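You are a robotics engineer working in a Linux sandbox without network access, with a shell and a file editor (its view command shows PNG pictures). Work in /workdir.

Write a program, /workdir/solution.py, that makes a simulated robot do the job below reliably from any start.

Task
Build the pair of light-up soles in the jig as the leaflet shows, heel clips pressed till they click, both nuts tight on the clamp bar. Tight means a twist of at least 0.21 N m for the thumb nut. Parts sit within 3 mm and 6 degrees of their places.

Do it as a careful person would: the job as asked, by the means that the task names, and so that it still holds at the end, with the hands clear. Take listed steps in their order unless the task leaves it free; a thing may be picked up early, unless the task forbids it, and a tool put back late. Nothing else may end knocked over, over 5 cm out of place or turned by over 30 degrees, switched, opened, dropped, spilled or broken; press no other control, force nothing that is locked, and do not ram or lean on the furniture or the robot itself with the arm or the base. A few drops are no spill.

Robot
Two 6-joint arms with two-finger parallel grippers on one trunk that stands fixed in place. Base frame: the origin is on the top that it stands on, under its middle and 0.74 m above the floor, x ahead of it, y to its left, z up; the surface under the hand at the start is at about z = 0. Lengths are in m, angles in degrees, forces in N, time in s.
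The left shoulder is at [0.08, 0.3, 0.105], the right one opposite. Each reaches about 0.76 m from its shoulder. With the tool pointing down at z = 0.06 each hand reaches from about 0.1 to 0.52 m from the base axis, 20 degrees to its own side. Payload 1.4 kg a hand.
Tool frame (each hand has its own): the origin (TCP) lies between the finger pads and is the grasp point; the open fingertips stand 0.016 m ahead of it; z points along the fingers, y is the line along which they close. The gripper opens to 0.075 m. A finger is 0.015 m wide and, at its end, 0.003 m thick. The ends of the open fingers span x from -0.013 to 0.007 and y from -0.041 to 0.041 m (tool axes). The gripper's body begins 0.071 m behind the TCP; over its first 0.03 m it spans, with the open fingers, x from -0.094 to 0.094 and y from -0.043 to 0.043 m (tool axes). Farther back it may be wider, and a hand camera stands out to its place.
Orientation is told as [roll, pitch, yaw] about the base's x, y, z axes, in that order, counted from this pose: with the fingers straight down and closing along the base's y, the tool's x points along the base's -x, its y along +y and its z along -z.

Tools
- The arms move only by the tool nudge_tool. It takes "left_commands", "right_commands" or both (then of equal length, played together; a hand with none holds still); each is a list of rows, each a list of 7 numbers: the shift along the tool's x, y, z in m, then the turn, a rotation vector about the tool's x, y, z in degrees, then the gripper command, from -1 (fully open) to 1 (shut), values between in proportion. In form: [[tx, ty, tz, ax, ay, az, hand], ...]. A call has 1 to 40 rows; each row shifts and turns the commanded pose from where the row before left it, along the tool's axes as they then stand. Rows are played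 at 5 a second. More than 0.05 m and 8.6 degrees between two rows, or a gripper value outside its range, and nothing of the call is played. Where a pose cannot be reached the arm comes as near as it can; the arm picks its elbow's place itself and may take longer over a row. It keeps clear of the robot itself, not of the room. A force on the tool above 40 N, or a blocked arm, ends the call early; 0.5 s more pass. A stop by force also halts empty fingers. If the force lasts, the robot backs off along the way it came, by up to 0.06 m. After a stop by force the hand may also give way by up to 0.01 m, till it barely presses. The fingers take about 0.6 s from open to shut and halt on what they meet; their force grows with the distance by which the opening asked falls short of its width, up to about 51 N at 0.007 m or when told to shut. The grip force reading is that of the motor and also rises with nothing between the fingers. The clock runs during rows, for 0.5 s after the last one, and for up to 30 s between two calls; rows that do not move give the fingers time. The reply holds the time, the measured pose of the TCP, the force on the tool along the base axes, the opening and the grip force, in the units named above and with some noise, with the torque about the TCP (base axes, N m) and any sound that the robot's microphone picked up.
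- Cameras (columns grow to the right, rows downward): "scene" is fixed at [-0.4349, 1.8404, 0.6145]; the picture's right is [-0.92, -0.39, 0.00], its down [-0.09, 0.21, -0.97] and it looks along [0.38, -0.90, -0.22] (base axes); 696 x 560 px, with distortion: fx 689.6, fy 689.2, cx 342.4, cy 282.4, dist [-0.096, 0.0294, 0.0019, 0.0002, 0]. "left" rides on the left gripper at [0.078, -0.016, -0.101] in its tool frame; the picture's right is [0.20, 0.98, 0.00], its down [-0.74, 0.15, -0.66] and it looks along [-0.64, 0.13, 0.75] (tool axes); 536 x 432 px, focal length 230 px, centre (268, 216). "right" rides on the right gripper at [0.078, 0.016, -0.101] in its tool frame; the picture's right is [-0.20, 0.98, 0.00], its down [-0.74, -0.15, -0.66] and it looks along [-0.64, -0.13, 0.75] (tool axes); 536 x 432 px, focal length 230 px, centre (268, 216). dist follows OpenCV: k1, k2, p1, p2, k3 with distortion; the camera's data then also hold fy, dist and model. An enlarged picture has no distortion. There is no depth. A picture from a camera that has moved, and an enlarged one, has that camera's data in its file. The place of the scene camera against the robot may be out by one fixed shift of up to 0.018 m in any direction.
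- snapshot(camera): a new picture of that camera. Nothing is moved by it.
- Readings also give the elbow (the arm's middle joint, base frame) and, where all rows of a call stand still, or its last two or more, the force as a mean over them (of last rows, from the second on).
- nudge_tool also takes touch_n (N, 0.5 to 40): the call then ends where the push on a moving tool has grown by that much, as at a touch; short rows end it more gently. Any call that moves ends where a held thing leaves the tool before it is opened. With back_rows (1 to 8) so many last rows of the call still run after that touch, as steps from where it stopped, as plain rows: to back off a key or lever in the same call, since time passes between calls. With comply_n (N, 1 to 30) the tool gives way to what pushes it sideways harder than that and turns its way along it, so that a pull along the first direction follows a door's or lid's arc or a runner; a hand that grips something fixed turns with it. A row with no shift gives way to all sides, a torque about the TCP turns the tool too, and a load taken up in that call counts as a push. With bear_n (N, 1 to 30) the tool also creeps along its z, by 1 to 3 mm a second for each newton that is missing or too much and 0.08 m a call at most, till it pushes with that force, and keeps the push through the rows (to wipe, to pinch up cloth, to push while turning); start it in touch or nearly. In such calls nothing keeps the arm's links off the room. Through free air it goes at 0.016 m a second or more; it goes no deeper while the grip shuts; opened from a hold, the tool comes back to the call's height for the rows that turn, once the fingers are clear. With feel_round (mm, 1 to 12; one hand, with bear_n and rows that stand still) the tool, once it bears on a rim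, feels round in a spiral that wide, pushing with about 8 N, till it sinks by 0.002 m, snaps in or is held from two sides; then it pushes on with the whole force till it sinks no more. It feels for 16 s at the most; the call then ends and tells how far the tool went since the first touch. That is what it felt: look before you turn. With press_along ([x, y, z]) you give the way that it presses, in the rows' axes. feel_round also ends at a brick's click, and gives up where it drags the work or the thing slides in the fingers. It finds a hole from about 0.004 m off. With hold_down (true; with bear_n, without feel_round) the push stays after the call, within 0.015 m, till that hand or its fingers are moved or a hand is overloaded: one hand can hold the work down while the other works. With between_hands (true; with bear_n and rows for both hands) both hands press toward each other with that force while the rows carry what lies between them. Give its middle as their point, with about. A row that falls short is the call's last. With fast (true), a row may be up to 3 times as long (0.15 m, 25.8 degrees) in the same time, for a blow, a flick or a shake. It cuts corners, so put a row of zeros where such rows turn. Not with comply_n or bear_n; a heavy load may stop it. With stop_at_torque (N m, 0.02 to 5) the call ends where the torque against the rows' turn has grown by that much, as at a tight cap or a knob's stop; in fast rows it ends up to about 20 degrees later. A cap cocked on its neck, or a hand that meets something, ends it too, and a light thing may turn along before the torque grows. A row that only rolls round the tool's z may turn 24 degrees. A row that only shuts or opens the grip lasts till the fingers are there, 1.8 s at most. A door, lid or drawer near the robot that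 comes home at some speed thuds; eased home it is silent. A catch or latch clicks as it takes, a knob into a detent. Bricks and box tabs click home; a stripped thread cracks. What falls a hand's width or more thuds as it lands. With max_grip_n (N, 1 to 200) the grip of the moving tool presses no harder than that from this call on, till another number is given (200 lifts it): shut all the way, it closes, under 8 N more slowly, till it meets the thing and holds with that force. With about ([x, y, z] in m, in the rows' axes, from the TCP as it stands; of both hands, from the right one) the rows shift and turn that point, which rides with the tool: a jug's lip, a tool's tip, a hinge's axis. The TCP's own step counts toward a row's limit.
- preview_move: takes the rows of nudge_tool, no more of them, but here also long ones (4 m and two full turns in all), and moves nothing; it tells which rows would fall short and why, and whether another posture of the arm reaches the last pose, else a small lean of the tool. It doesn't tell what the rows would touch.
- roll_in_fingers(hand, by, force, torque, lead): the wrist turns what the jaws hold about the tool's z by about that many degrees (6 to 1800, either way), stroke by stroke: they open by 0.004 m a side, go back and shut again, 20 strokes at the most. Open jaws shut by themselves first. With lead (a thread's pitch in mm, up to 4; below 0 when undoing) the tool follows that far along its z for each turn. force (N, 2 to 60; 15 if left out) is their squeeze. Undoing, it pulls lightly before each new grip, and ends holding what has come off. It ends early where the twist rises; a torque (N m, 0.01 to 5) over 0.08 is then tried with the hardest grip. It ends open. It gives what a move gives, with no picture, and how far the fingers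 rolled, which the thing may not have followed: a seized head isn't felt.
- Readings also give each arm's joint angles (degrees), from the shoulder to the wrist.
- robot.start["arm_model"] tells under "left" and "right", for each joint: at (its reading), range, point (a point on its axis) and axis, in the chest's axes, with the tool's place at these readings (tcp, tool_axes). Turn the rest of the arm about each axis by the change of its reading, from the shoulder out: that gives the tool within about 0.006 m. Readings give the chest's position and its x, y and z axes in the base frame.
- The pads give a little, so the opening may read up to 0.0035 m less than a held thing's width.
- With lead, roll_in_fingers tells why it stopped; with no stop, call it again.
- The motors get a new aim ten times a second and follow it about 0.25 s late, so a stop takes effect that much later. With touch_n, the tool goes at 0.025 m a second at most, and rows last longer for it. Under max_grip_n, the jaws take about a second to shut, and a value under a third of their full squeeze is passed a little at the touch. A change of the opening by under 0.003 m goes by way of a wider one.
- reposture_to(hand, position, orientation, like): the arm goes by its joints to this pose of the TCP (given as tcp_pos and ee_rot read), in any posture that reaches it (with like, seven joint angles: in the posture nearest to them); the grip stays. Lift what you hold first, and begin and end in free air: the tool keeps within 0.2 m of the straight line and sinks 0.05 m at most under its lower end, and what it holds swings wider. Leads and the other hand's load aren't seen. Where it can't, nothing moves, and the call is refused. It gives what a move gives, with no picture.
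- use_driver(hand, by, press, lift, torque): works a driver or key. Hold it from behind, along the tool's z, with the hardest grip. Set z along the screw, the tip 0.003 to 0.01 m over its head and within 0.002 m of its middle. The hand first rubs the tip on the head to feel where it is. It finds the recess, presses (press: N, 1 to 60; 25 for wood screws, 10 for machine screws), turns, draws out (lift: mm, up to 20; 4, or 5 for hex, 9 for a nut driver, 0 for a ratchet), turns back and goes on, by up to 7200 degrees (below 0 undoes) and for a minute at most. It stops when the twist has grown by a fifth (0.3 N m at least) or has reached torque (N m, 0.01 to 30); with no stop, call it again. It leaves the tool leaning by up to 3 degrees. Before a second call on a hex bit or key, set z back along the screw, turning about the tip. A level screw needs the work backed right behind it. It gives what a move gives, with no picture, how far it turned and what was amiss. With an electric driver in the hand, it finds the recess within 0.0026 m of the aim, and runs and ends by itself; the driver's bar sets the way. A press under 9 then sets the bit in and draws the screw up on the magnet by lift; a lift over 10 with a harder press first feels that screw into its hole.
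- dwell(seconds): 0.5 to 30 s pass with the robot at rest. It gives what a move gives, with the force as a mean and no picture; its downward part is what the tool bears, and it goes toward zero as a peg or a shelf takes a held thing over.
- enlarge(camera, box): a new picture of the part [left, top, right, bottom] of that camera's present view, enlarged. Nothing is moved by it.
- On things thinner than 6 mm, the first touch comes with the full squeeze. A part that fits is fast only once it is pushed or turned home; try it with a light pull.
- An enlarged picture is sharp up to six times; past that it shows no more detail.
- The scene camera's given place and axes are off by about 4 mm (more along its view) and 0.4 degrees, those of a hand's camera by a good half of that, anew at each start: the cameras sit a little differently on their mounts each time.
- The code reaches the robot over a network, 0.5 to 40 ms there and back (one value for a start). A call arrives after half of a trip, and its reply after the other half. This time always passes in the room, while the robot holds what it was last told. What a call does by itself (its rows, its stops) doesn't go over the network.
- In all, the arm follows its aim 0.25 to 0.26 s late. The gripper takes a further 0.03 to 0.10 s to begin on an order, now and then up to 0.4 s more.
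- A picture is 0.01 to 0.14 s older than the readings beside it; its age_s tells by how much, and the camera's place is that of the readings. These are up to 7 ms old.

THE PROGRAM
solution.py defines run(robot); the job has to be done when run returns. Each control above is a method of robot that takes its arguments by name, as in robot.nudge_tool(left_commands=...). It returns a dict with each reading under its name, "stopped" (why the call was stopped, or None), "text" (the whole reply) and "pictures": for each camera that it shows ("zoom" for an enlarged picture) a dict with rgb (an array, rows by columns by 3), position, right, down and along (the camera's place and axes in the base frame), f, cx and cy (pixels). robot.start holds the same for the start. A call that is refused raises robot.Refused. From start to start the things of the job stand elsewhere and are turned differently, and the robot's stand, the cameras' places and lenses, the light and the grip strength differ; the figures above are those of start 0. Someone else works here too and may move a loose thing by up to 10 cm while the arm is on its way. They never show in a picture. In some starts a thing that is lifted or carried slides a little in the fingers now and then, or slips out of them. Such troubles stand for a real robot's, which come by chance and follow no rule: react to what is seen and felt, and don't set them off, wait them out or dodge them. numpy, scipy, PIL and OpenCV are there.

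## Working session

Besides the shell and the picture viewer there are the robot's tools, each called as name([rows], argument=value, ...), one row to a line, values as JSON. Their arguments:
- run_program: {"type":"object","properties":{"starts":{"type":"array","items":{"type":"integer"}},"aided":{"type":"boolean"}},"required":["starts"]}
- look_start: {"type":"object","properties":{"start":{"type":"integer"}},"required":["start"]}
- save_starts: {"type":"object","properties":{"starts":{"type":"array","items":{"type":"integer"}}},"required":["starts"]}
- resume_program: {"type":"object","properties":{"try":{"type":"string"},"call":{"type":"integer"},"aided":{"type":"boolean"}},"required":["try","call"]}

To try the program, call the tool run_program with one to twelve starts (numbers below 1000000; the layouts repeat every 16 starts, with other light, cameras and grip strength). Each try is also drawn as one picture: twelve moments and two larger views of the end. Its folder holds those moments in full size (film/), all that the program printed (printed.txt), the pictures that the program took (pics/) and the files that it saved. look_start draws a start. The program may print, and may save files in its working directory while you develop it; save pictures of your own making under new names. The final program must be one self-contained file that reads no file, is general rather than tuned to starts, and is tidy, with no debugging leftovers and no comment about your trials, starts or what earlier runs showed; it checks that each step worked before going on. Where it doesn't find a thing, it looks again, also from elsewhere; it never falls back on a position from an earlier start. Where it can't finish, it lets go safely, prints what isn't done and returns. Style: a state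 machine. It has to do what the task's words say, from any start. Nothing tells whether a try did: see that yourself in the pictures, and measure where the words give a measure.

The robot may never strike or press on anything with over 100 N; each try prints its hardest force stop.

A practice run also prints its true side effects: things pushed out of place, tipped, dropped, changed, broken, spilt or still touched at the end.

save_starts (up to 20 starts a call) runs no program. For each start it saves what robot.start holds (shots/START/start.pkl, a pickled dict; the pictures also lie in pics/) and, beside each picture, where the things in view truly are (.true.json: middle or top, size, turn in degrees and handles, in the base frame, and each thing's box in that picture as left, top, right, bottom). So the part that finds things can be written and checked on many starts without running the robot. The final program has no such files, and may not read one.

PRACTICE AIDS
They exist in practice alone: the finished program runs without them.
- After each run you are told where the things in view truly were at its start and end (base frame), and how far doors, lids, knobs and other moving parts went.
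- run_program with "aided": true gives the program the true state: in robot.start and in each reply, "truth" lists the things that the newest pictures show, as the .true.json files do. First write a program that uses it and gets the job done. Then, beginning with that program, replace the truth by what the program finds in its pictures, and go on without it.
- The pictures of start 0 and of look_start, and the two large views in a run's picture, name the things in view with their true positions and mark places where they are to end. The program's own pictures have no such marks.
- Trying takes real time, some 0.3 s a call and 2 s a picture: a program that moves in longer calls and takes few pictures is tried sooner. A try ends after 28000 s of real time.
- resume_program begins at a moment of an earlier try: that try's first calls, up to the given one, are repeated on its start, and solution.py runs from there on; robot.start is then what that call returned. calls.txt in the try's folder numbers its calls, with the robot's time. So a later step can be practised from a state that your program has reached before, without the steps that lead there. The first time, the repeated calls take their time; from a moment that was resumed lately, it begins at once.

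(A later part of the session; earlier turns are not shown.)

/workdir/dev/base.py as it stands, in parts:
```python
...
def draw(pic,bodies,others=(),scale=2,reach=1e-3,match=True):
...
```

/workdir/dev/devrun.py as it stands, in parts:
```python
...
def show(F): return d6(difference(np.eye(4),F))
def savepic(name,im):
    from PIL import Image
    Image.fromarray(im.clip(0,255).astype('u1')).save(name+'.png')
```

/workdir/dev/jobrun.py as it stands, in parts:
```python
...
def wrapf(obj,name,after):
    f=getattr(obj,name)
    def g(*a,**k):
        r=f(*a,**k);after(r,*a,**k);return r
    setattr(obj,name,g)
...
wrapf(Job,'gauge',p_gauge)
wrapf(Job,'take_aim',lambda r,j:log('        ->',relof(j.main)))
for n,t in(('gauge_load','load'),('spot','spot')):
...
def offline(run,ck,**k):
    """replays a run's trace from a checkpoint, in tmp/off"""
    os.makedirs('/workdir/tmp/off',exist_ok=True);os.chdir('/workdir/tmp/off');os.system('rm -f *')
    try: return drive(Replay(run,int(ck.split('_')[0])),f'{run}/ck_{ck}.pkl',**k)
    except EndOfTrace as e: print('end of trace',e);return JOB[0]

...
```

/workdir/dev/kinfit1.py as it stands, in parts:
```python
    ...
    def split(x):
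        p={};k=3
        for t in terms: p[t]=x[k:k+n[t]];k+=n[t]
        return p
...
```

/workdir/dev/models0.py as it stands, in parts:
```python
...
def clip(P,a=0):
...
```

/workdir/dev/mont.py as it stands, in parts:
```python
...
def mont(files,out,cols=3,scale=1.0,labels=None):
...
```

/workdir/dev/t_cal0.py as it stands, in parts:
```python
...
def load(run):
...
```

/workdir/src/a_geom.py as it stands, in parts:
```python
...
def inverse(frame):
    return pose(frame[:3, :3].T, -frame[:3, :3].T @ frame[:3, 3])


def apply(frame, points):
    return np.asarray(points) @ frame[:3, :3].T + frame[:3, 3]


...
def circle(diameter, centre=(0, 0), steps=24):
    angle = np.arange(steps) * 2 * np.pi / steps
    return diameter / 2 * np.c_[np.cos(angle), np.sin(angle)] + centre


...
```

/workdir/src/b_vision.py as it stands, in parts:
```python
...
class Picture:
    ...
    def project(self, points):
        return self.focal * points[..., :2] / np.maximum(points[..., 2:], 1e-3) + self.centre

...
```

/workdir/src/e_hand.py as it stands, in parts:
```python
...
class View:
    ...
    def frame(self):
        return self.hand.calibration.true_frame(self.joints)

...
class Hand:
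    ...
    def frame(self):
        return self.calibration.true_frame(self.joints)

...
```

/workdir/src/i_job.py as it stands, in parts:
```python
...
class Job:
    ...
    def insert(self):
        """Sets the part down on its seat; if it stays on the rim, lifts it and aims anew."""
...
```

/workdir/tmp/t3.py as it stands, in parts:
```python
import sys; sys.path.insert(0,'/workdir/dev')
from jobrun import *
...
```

View /workdir/tmp/a.png

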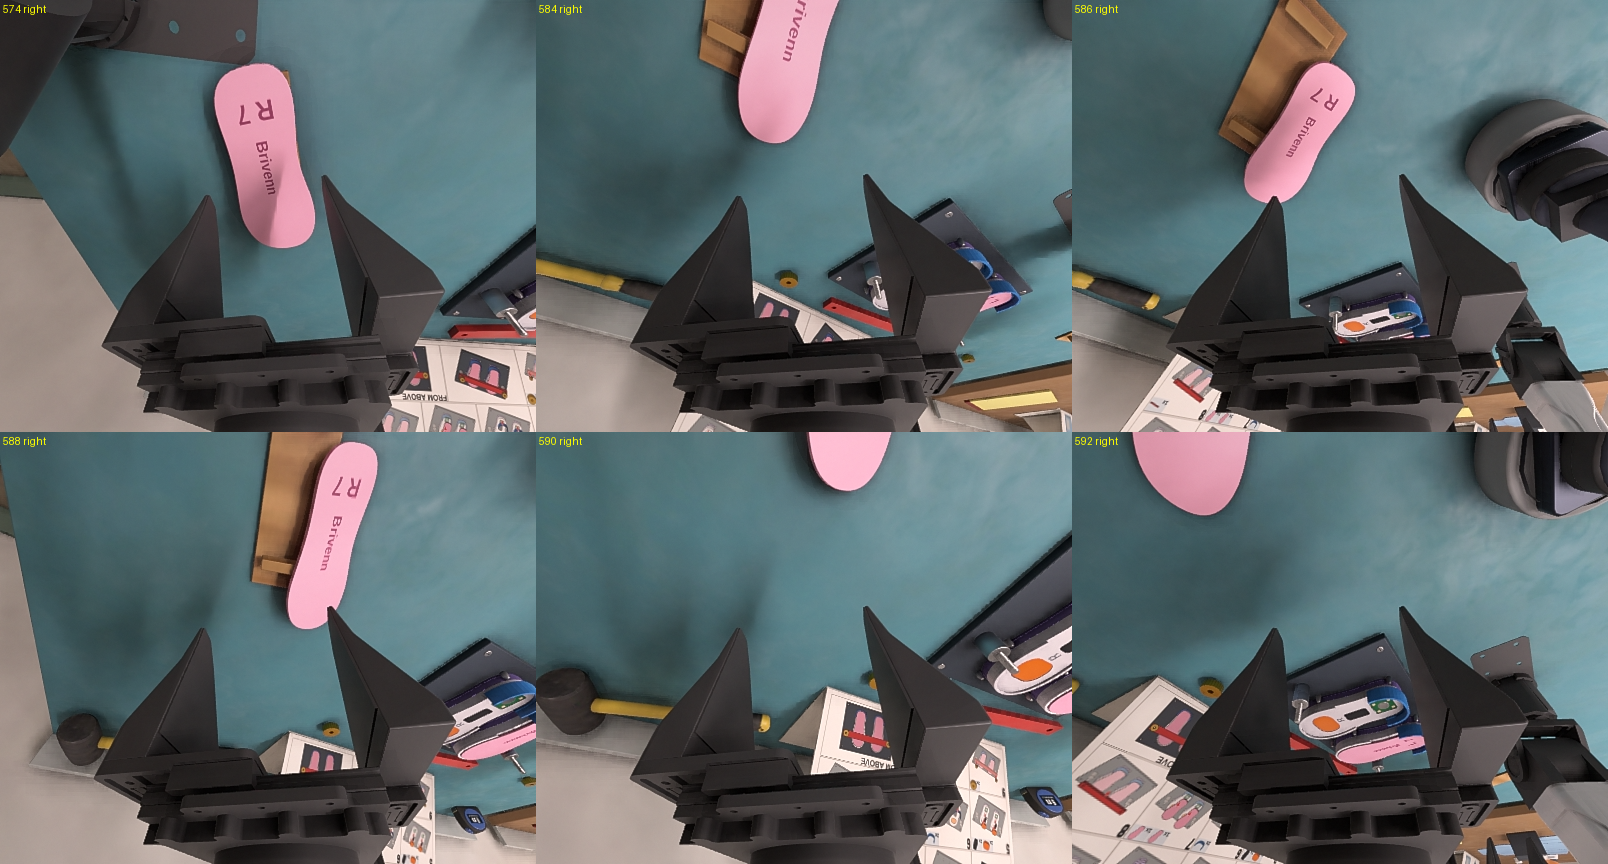

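```bash
cd /workdir; awk '/== approach \(.clamp bar/,/does not go in/' runs/030_start74/log.txt | grep -v 'gauge jig\|settled' | cut -c1-150 | head -75
```

```text
== approach ('clamp bar', 0) [818] t=1223 right final thing [483.09 -83.68   0.     0.     0.    82.3 ] grasp [-56.   0.   3.   0.   0.   0.] gap 45.9
   [821] spot n=1 sup 1.00 seen 509 step [ 2.3   0.54  1.67 -0.16 -0.57  0.19] 
== grip ('clamp bar', 0) [821] t=1227 
   [825] r {'max_grip_n': 200} at [ 475.02 -137.51    0.92    0.19    0.23   82.31] F [-0.6 -1.1 -0.4] T 0.04 gap 27.5 
== fit ('clamp bar', 0) [826] t=1235 
   [829] load n=1 sup 1.00 seen 229 step [-0.72  0.11  0.04  0.02  1.15 -0.27] 
        -> rel [-2.05  3.44 44.05  0.34  1.63 -0.25]
   [832] load n=1 sup 0.99 seen 229 step [-0.12 -0.05 -0.07  0.08  0.13 -0.07] 
        -> rel [-1.26  0.96 28.43 -0.28  0.56 -0.07]
== insert ('clamp bar', 0) [832] t=1240 
   [835] r {'bear_n': 4} rel [-0.38 -0.36 27.72 -0.03 -0.02  0.03] F [0.3 1.1 1.1] T -0.01 gap 27.5 
   [836] r {'bear_n': 4} rel [-1.16 -0.76 26.81 -0.35  0.25 -0.07] F [-0.1  0.9  2.2] T -0.03 gap 27.5 
   [837] r {'bear_n': 4} rel [-2.29 -0.93 25.77 -0.94  0.29  0.12] F [-1.2 -1.   1.6] T 0.04 gap 27.5 
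   [838] r {'bear_n': 4} rel [-2.   -0.83 25.77 -0.94  0.29  0.12] F [-0.2  0.7  2.5] T 0.04 gap 27.5 
   [843] load n=1 sup 0.99 seen 231 step [-0.08 -0.02 -0.08  0.08  0.67 -0.04] 
        -> rel [ 0.39 -0.79 29.96  0.52  0.53 -0.2 ]
   [846] r {'bear_n': 4} rel [-0.07  0.04 26.71 -0.06  0.28 -0.03] F [0.9 1.2 1.1] T -0.05 gap 27.5 
   [847] r {'bear_n': 4} rel [-0.58  0.25 26.19 -0.35  0.25  0.06] F [ 0.2  0.  -0.1] T -0.06 gap 27.5 
   [848] r {'bear_n': 4} rel [-0.67  0.2  26.17 -0.55  0.23  0.06] F [1.3 1.  1.9] T 0.0 gap 27.5 
   [849] r {'bear_n': 4} rel [-0.71  0.19 25.78 -0.56  0.33  0.06] F [0.3 1.9 2.1] T -0.01 gap 27.5 
   [850] r {'bear_n': 4} rel [-0.84 -0.44 24.54 -1.28  0.68 -0.05] F [-0.3  0.8  1.9] T -0.01 gap 27.5 
   [851] r {'bear_n': 4} rel [-0.74 -0.51 24.44 -1.18  0.69 -0.05] F [-1.7  2.   3.6] T 0.01 gap 27.5 
   [856] load n=1 sup 1.00 seen 234 step [-0.22 -0.    0.13  0.04  1.17 -0.07] 
        -> rel [ 1.06  1.49 27.67  0.4   0.95  0.15]
   [859] r {'bear_n': 4} rel [ 0.76 -0.08 26.31 -0.16  0.6   0.12] F [-0.1  2.3  2.3] T -0.07 gap 27.5 
   [860] r {'bear_n': 4} rel [-0.95 -1.11 25.54 -1.25  0.71 -0.23] F [-1.  -0.5  1.5] T 0.01 gap 27.5 
   [861] r {'bear_n': 4} rel [-0.66 -1.01 25.54 -1.25  0.71 -0.23] F [0.1 0.5 2.2] T 0.0 gap 27.5 
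   [866] load n=1 sup 1.00 seen 236 step [-0.    0.02  0.02  0.04  0.29  0.01] 
        -> rel [-0.32  0.79 29.09  0.39  0.17  0.07]
   [869] r {'bear_n': 4} rel [ 0.46  0.09 27.24 -0.2   0.13 -0.06] F [0.6 0.6 1.4] T -0.01 gap 27.5 
   [870] r {'bear_n': 4} rel [ 0.21  0.05 26.84 -0.32  0.32 -0.16] F [0.5 0.8 1.9] T -0.03 gap 27.5 
   [871] r {'bear_n': 4} rel [ 0.01  0.05 26.34 -0.32  0.32 -0.16] F [0.2 1.9 2.8] T -0.03 gap 27.5 
   [872] r {'bear_n': 4} rel [-0.4   0.17 25.41 -0.84  0.57  0.02] F [-1.6  0.   1.2] T 0.03 gap 27.5 
   [873] r {'bear_n': 4} rel [-0.3   0.17 25.41 -0.84  0.57  0.02] F [-0.3  0.1  2.8] T 0.06 gap 27.5 
   [878] load n=1 sup 1.00 seen 239 step [-0.15  0.01  0.04  0.05  0.8  -0.04] 
        -> rel [ 0.2   0.59 27.59  0.45  0.64 -0.11]
   [882] r {'bear_n': 4} rel [ 1.81 -0.19 27.29 -0.39  0.08  0.02] F [0.3 1.4 1.3] T -0.04 gap 27.5 
   [883] r {'bear_n': 4} rel [ 1.53 -0.39 26.69 -0.39  0.08 -0.08] F [0.3 1.8 1.5] T -0.02 gap 27.5 
   [884] r {'bear_n': 4} rel [ 1.82 -0.73 25.78 -0.49  0.07 -0.09] F [-1.1 -0.1  4.2] T 0.04 gap 27.5 
   [885] r {'bear_n': 4} rel [ 0.82 -0.14 23.08 -1.06  0.92  0.1 ] F [-0.8  0.2  0.9] T -0.02 gap 27.5 
   [886] r {'bear_n': 4} rel [ 0.82 -0.14 23.08 -1.06  0.92  0.1 ] F [-0.5  0.7  2.6] T -0.06 gap 27.5 
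   [891] load n=1 sup 1.00 seen 256 step [-0.22  0.04  0.27  0.03  1.35  0.06] 
        -> rel [ 1.07 -0.17 28.26  0.25  1.25  0.05]
   [894] r {'bear_n': 4} rel [ 0.72  1.   27.08 -0.44  0.09  0.06] F [-0.5  0.9  0.8] T 0.01 gap 27.5 
   [895] r {'bear_n': 4} rel [ 0.56  0.77 26.97 -0.53 -0.02 -0.05] F [-1.9  0.4  1. ] T 0.01 gap 27.5 
   [896] r {'bear_n': 4} rel [ 0.92  0.73 26.76 -0.64  0.07 -0.06] F [-0.6  0.4  1.4] T -0.04 gap 27.5 
   [897] r {'bear_n': 4} rel [ 0.82  0.73 26.56 -0.64  0.07 -0.06] F [-0.9  1.5  2.6] T -0.04 gap 27.5 
   [898] r {'bear_n': 4} rel [ 0.13  1.04 24.96 -0.86  0.35 -0.07] F [-3.2  0.1  1.3] T -0.01 gap 27.5 
   [899] r {'bear_n': 4} rel [ 0.32  1.14 25.05 -0.86  0.36 -0.07] F [-0.7  1.7  3. ] T -0.01 gap 27.5 
   [904] load n=1 sup 0.99 seen 259 step [-0.08 -0.03  0.12  0.07  1.19 -0.05] 
        -> rel [-1.13 -1.22 27.62  0.4   1.02 -0.24]
   [910] r {'bear_n': 4} rel [-1.75 -0.14 26.57 -0.24  0.36 -0.13] F [ 0.7 -0.3  0.8] T 0.02 gap 27.5 
   [911] r {'bear_n': 4} rel [-1.94 -0.18 26.36 -0.33  0.35 -0.14] F [1.  1.1 2.4] T 0.0 gap 27.5 
   [912] r {'bear_n': 4} rel [-2.37 -1.6  25.59 -1.23  0.49 -0.64] F [-0.6 -1.1  1.9] T -0.01 gap 27.5 
   [913] r {'bear_n': 4} rel [-2.18 -1.51 25.59 -1.23  0.49 -0.54] F [-0.6 -0.1  3.1] T -0.02 gap 27.5 
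   [918] load n=1 sup 0.97 seen 259 step [-0.05  0.04  0.14  0.05  0.3   0.01] 
        -> rel [ 1.08  0.96 28.61  0.37  0.1   0.31]
   [923] r {'bear_n': 4} rel [-0.47  0.72 27.56 -0.32  0.04 -0.08] F [0.3 1.5 0.9] T -0.04 gap 27.5 
   [924] r {'bear_n': 4} rel [-0.6   0.67 26.76 -0.42  0.13 -0.09] F [0.7 0.3 2.3] T -0.02 gap 27.5 
   [925] r {'bear_n': 4} rel [-0.79 -0.14 26.31 -1.01  0.08 -0.16] F [-1.1 -0.4  1.8] T 0.1 gap 27.5 
   [926] r {'bear_n': 4} rel [-0.7  -0.14 26.31 -1.01  0.08 -0.16] F [-1.  -0.6  1.9] T 0.09 gap 27.5 
   [927] r {'bear_n': 4} rel [-0.7  -0.04 26.31 -1.01  0.08 -0.16] F [-1.   0.2  2.8] T 0.07 gap 27.5 
   [932] load n=1 sup 0.98 seen 259 step [-0.15  0.    0.06  0.06  0.73 -0.02] 
        -> rel [ 0.26  0.62 29.61  0.2   0.51  0.01]
   [935] r {'bear_n': 4} rel [ 0.85 -1.86 26.98  0.04  0.19 -0.03] F [0.3 0.7 0.9] T -0.05 gap 27.5 
   [936] r {'bear_n': 4} rel [ 0.82 -1.96 26.18  0.03  0.29 -0.02] F [-0.6  0.2  2. ] T -0.04 gap 27.5 
   [937] r {'bear_n': 4} rel [ 0.82 -1.97 26.08  0.03  0.29 -0.02] F [ 1.  -0.3  2.9] T 0.0 gap 27.5 
   [938] r {'bear_n': 4} rel [ 0.75 -2.79 26.4  -0.84  0.12 -0.05] F [-2.2 -0.1  1.3] T 0.05 gap 27.5 
   [939] r {'bear_n': 4} rel [ 0.75 -2.79 26.3  -0.84  0.12 -0.05] F [-1.1 -0.6  3.8] T 0.06 gap 27.5 
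   [944] load n=1 sup 0.97 seen 266 step [-0.05  0.07  0.13  0.04  0.54  0.02] 
        -> rel [ 0.03  0.46 26.56  0.42  0.64  0.07]
   [947] r {'bear_n': 4} rel [ 2.13 -0.2  26.87 -0.23  0.2  -0.14] F [2.  1.  0.5] T 0.01 gap 27.5 
   [948] r {'bear_n': 4} rel [ 2.23 -0.34 26.36 -0.33  0.19 -0.15] F [0.3 0.9 1.4] T 0.0 gap 27.5 
   [949] r {'bear_n': 4} rel [ 2.69 -0.36 26.04 -0.63  0.27 -0.19] F [-0.5  0.7  1.3] T -0.01 gap 27.5 
   [950] r {'bear_n': 4} rel [ 2.69 -0.4  25.93 -0.73  0.27 -0.21] F [ 0.1 -0.2  3.5] T -0.01 gap 27.5 
```

```bash
cd /workdir; awk '/== approach \(.insole., 1/,/\[625\]/' runs/030_start70/log.txt | cut -c1-170 | head -34;  awk '/== approach \(.insole., -1/,/\[700\]/' runs/030_start74/log.txt | cut -c1-170 | head -24
```

```text
== approach ('insole', 1) [590] t=937 left final thing [280.23 654.15  18.     0.     0.     0.53] grasp [-18.     1.06  -1.     0.     0.     0.  ] gap 68.3
   [593] spot n=1 sup 1.00 seen 440 step [ 0.06 -0.29 -0.01  0.16 -0.   -0.08] 
== grip ('insole', 1) [593] t=943 
   [594] settled [ 0.09  0.01 -1.47  0.21  0.18 -0.11]
   [596] settled [-0.78  0.23 -0.74 -0.18  0.17  0.11]
   [597] l {'max_grip_n': 200} at [261.82 654.55  15.15  -0.28   0.17   0.58] F [-0.7  0.3  0.5] T 0.01 gap 50.4 
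== fit ('insole', 1) [598] t=951 
   [601] load n=1 sup 0.98 seen 248 step [ 0.44 -0.07  1.69 -0.25  2.5   0.26] 
   [601] gauge jig z1.5 sup 0.93 seen 1687 step [-0.04  0.24  0.26 -0.07  0.07  0.24]
        -> rel [ 1.26 -1.17 29.84 -0.19  2.29 -0.  ]
   [604] load n=1 sup 0.96 seen 250 step [-0.02 -0.06  0.23 -0.48 -0.    0.  ] 
   [604] gauge jig z1.5 sup 0.96 seen 1501 step [ 0.06 -0.06  0.21 -0.02  0.03 -0.  ]
        -> rel [-0.16  1.26  8.64 -0.48 -0.12 -0.11]
== insert ('insole', 1) [604] t=959 
   [608] settled [ 0.58 -0.18  0.64 -0.03  0.01  0.01]
   [609] l {'bear_n': 4} rel [ 0.5   0.04  5.44 -0.03  0.01  0.01] F [ 0.1 -1.1  5.1] T 0.02 gap 50.4 
   [610] l {'bear_n': 4} rel [ 0.44 -0.07  5.58 -0.22 -0.19 -0.  ] F [-0.9  0.1  4.5] T -0.01 gap 50.4 
   [611] l {'bear_n': 4} rel [ 0.44 -0.07  5.58 -0.22 -0.19 -0.  ] F [0.  0.5 3.8] T -0.04 gap 50.4 
   [613] settled [ 0.02 -0.28 -1.13  0.07  0.21 -0.09]
   [615] load n=1 sup 0.96 seen 250 step [-0.01 -0.05  0.11 -0.33  0.23  0.07] 
   [615] gauge jig z1.5 sup 0.95 seen 1503 step [-0.17 -0.11 -0.09 -0.    0.01 -0.12]
        -> rel [ 0.08 -0.21  7.93 -0.26  0.43  0.1 ]
   [616] settled [ 0.38 -0.05  0.64 -0.25 -0.06  0.09]
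   [617] l {'bear_n': 4} rel [-0.61 -0.1   5.69 -0.25 -0.16  0.09] F [0.1 0.7 5.1] T 0.03 gap 50.4 
   [618] l {'bear_n': 4} rel [-0.48 -0.42  5.76 -0.23 -0.46 -0.21] F [-0.1  0.3  7.1] T 0.01 gap 50.2 
   [619] l {'bear_n': 4} rel [-0.59 -0.42  5.81 -0.33 -0.37 -0.21] F [-0.7  1.1  3.9] T -0.04 gap 50.2 
   [621] settled [-0.69 -0.65 -1.05  0.01  0.45  0.31]
   [623] load n=1 sup 0.97 seen 250 step [ 0.01 -0.02  0.1  -0.19  0.06  0.02] 
   [623] gauge jig z1.5 sup 0.95 seen 1495 step [-0.13  0.09 -0.02  0.02 -0.01  0.03]
        -> rel [-0.47 -0.63  7.89 -0.2   0.52  0.29]
   [624] settled [ 0.35 -0.22  0.62  0.02  0.02  0.1 ]
   [625] l {'bear_n': 4} rel [-0.46  0.26  6.12  0.02 -0.07  0.1 ] F [ 1.1 -0.5  4.3] T 0.03 gap 50.2 
== approach ('insole', 1) [720] t=1117 left final thing [286.35  36.85   0.     0.     0.     0.68] grasp [-18.     1.06  -1.     0.     0.     0.  ] gap 68.3
   [723] spot n=1 sup 1.00 seen 440 step [-0.32  0.34  0.62  0.4  -0.12 -0.15] 
== approach ('insole', -1) [677] t=1032 right final thing [ 221.79 -588.19   18.      0.      0.     32.24] grasp [-18.    -1.06  -1.     0.     0.     0.  ] gap 68.3
   [680] spot n=1 sup 0.97 seen 468 step [-0.88 -0.83 -0.23 -0.22 -0.14 -0.12] 
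== grip ('insole', -1) [680] t=1039 
   [681] settled [ 0.09 -0.35 -1.11 -0.32  0.06  0.09]
   [682] settled [-0.04 -0.61 -0.41 -0.4  -0.    0.09]
   [683] r {'max_grip_n': 200} at [ 206.16 -599.69   14.88   -0.01    0.26   31.97] F [ 0.5 -0.9 -0.1] T -0.01 gap 50.1 
== fit ('insole', -1) [684] t=1046 
   [687] load n=1 sup 0.94 seen 278 step [ 0.04 -0.05 -0.1  -0.24 -0.15 -0.15] 
   [687] gauge jig z1.5 sup 0.90 seen 1134 step [-1.07  1.13 -0.82  0.16 -0.23  0.07]
        -> rel [ 2.28 -3.25 30.1  -0.48 -0.28 -0.19]
   [690] load n=1 sup 0.95 seen 280 step [ 0.11 -0.04 -0.07 -0.19  0.05  0.  ] 
   [690] gauge jig z1.5 sup 0.84 seen 1090 step [-0.03 -0.04  0.42  0.03 -0.06  0.09]
        -> rel [ 0.78 -1.33  7.88 -0.44  0.14 -0.38]
== insert ('insole', -1) [690] t=1054 
   [694] settled [ 0.18  0.36  0.14  0.08 -0.11 -0.08]
   [695] r {'bear_n': 4} rel [ 1.04  0.48  3.46  0.21 -0.4   0.03] F [1.  0.7 4.3] T 0.04 gap 50.1 
   [696] r {'bear_n': 4} rel [ 1.21 -0.17  3.33  0.02 -0.72 -0.27] F [-0.2  0.5  3.8] T 0.0 gap 50.1 
   [697] r {'bear_n': 4} rel [ 1.21  0.06  3.33  0.03 -0.71 -0.17] F [ 0.1 -0.8  5. ] T 0.0 gap 50.1 
   [699] settled [ 0.51  0.24 -0.95 -0.04  0.17  0.02]
   [701] load n=1 sup 0.94 seen 286 step [ 0.04  0.07 -0.07 -0.08  0.14  0.  ] 
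   [701] gauge jig z1.5 sup 0.84 seen 1027 step [ 0.47 -0.78 -0.24 -0.05  0.08 -0.16]
        -> rel [ 0.24  1.1   8.07 -0.06  0.23  0.19]
   [703] settled [ 0.21  0.17  0.26  0.05  0.04 -0.01]
   [704] r {'bear_n': 4} rel [ 0.31  0.57  3.7   0.17 -0.15 -0.01] F [1.8 1.  5.3] T 0.01 gap 50.1 
```

```bash
cd /workdir; cat > tmp/t4.py <<'EOF'
import sys; sys.path.insert(0,'/workdir/dev')
from jobrun import *
ims=[]
def pa(r,j):
    v=V[0];h=v.hand;to=inverse(v.camera)
    bodies=[(h.load.shape,inverse(h.mount)@h.hold),(j.bench.jig.shape,to@j.bench.jig.frame)]
    row=[]
    for p in v.pictures:
        im=draw(p,bodies,scale=1.5)
        for s in(1,-1):
            for z in(STUD_TOP,):
                pts=apply(to@j.bench.jig.frame,np.c_[circle(8,STUD*[1,s]),np.full(24,z)]*MM)
                for q in p.project(pts): cv2.circle(im,tuple(int(round(x*16)) for x in (q+.5)*1.5-.5),12,(255,255,0),-1,cv2.LINE_AA,4)
        row.append(im)
    ims.append(np.hstack(row))
V=[None]
wrapf(Job,'look',lambda r,*a:V.__setitem__(0,r))
wrapf(Job,'take_aim',pa)
try: offline(sys.argv[1],sys.argv[2],until=lambda j:j.robot.n>=int(sys.argv[3]))
except BaseException as e: print(repr(e))
savepic('/workdir/tmp/a',np.vstack(ims[:2]))
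EOF
python3 tmp/t4.py 030_start74 826_fit 832
```

```text
(no output)
```

View /workdir/tmp/a.png

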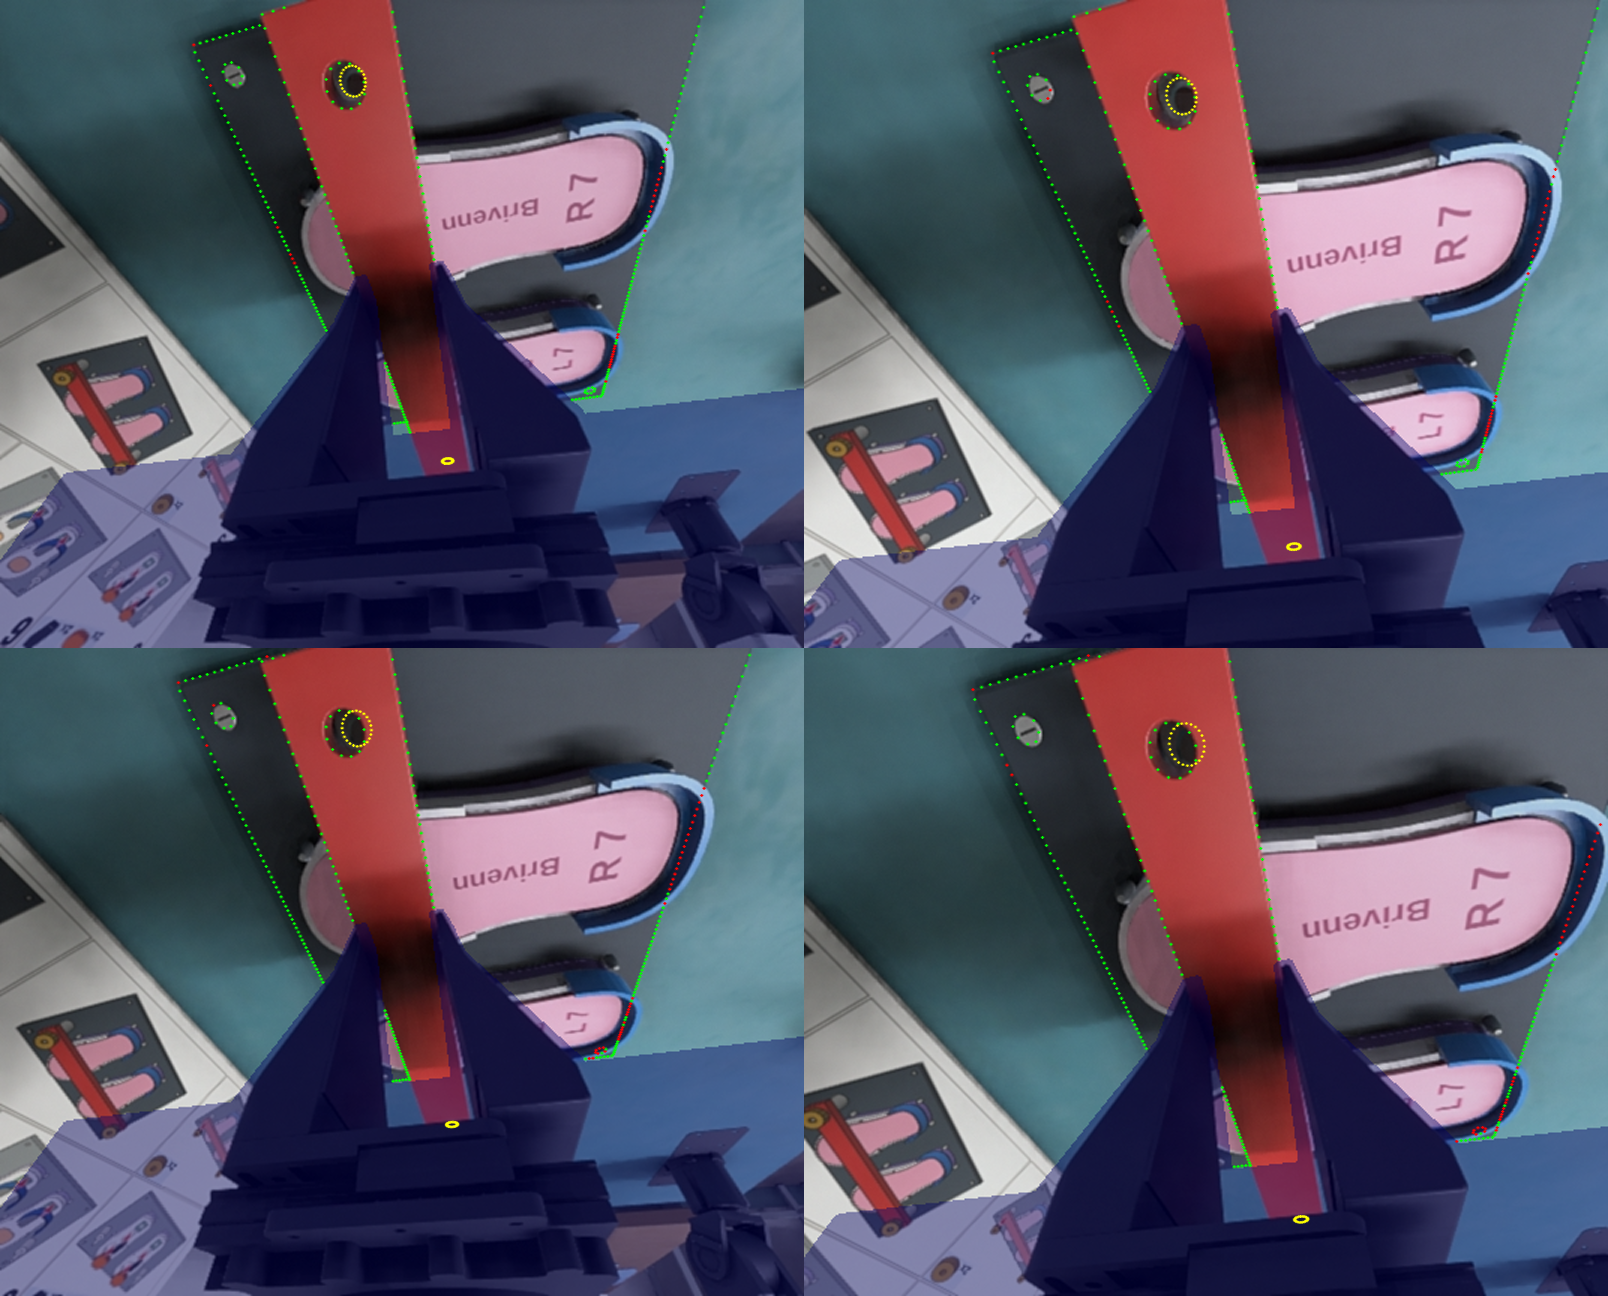

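```bash
cd /workdir; cat > tmp/t5.py <<'EOF'
import sys; sys.path.insert(0,'/workdir/dev')
from jobrun import *
import glob
ims=[];labs=[]
def pa(r,j):
    v=V[0];h=v.hand;to=inverse(v.camera);p=v.pictures[-1]
    L=inverse(h.mount)@h.hold
    e=-1 if h.hold[0,0]>0 else 1
    top=p.project(apply(L,np.c_[circle(9.3,(e*122,0)),np.full(24,11.6)]*MM));bot=p.project(apply(L,np.c_[circle(9.3,(e*122,0)),np.full(24,0)]*MM))
    c=top.mean(0).round().astype(int);S=6;R=28
    if min(c)<R: c=np.maximum(c,R)
    crop=p.rgb[c[1]-R:c[1]+R,c[0]-R:c[0]+R].astype('f4');im=cv2.resize((crop*2.8).clip(0,255).astype('u1'),None,fx=S,fy=S,interpolation=cv2.INTER_CUBIC)
    def dots(P,col):
        for q in P: cv2.circle(im,tuple(int(round(x*16)) for x in (q-c+R+.5)*S-.5),16,col,-1,cv2.LINE_AA,4)
    dots(top,(0,255,0));dots(bot,(0,160,255))
    for s in(1,-1): dots(p.project(apply(to@j.bench.jig.frame,np.c_[circle(8,STUD*[1,s]),np.full(24,STUD_TOP)]*MM)),(255,255,0))
    ims.append(im);labs.append(f'{run[9:]}@{j.robot.n} {show(inverse(j.place)@h.frame@h.hold)[:3].round(1)}')
V=[None]
wrapf(Job,'look',lambda r,*a:V.__setitem__(0,r))
wrapf(Job,'take_aim',pa)
for a in sys.argv[1:]:
    run,ck,n=a.split(':')
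    try: offline(run,ck+'_fit',until=lambda j:j.robot.n>=int(n))
    except BaseException as e: print(repr(e))
mont(ims,'/workdir/tmp/a.png',5,1,labs)
EOF
python3 tmp/t5.py 030_start74:826:833 030_start74:977:984 030_start71:663:675 030_start68:637:642
```

```text
insert: the clamp bar does not go in
```

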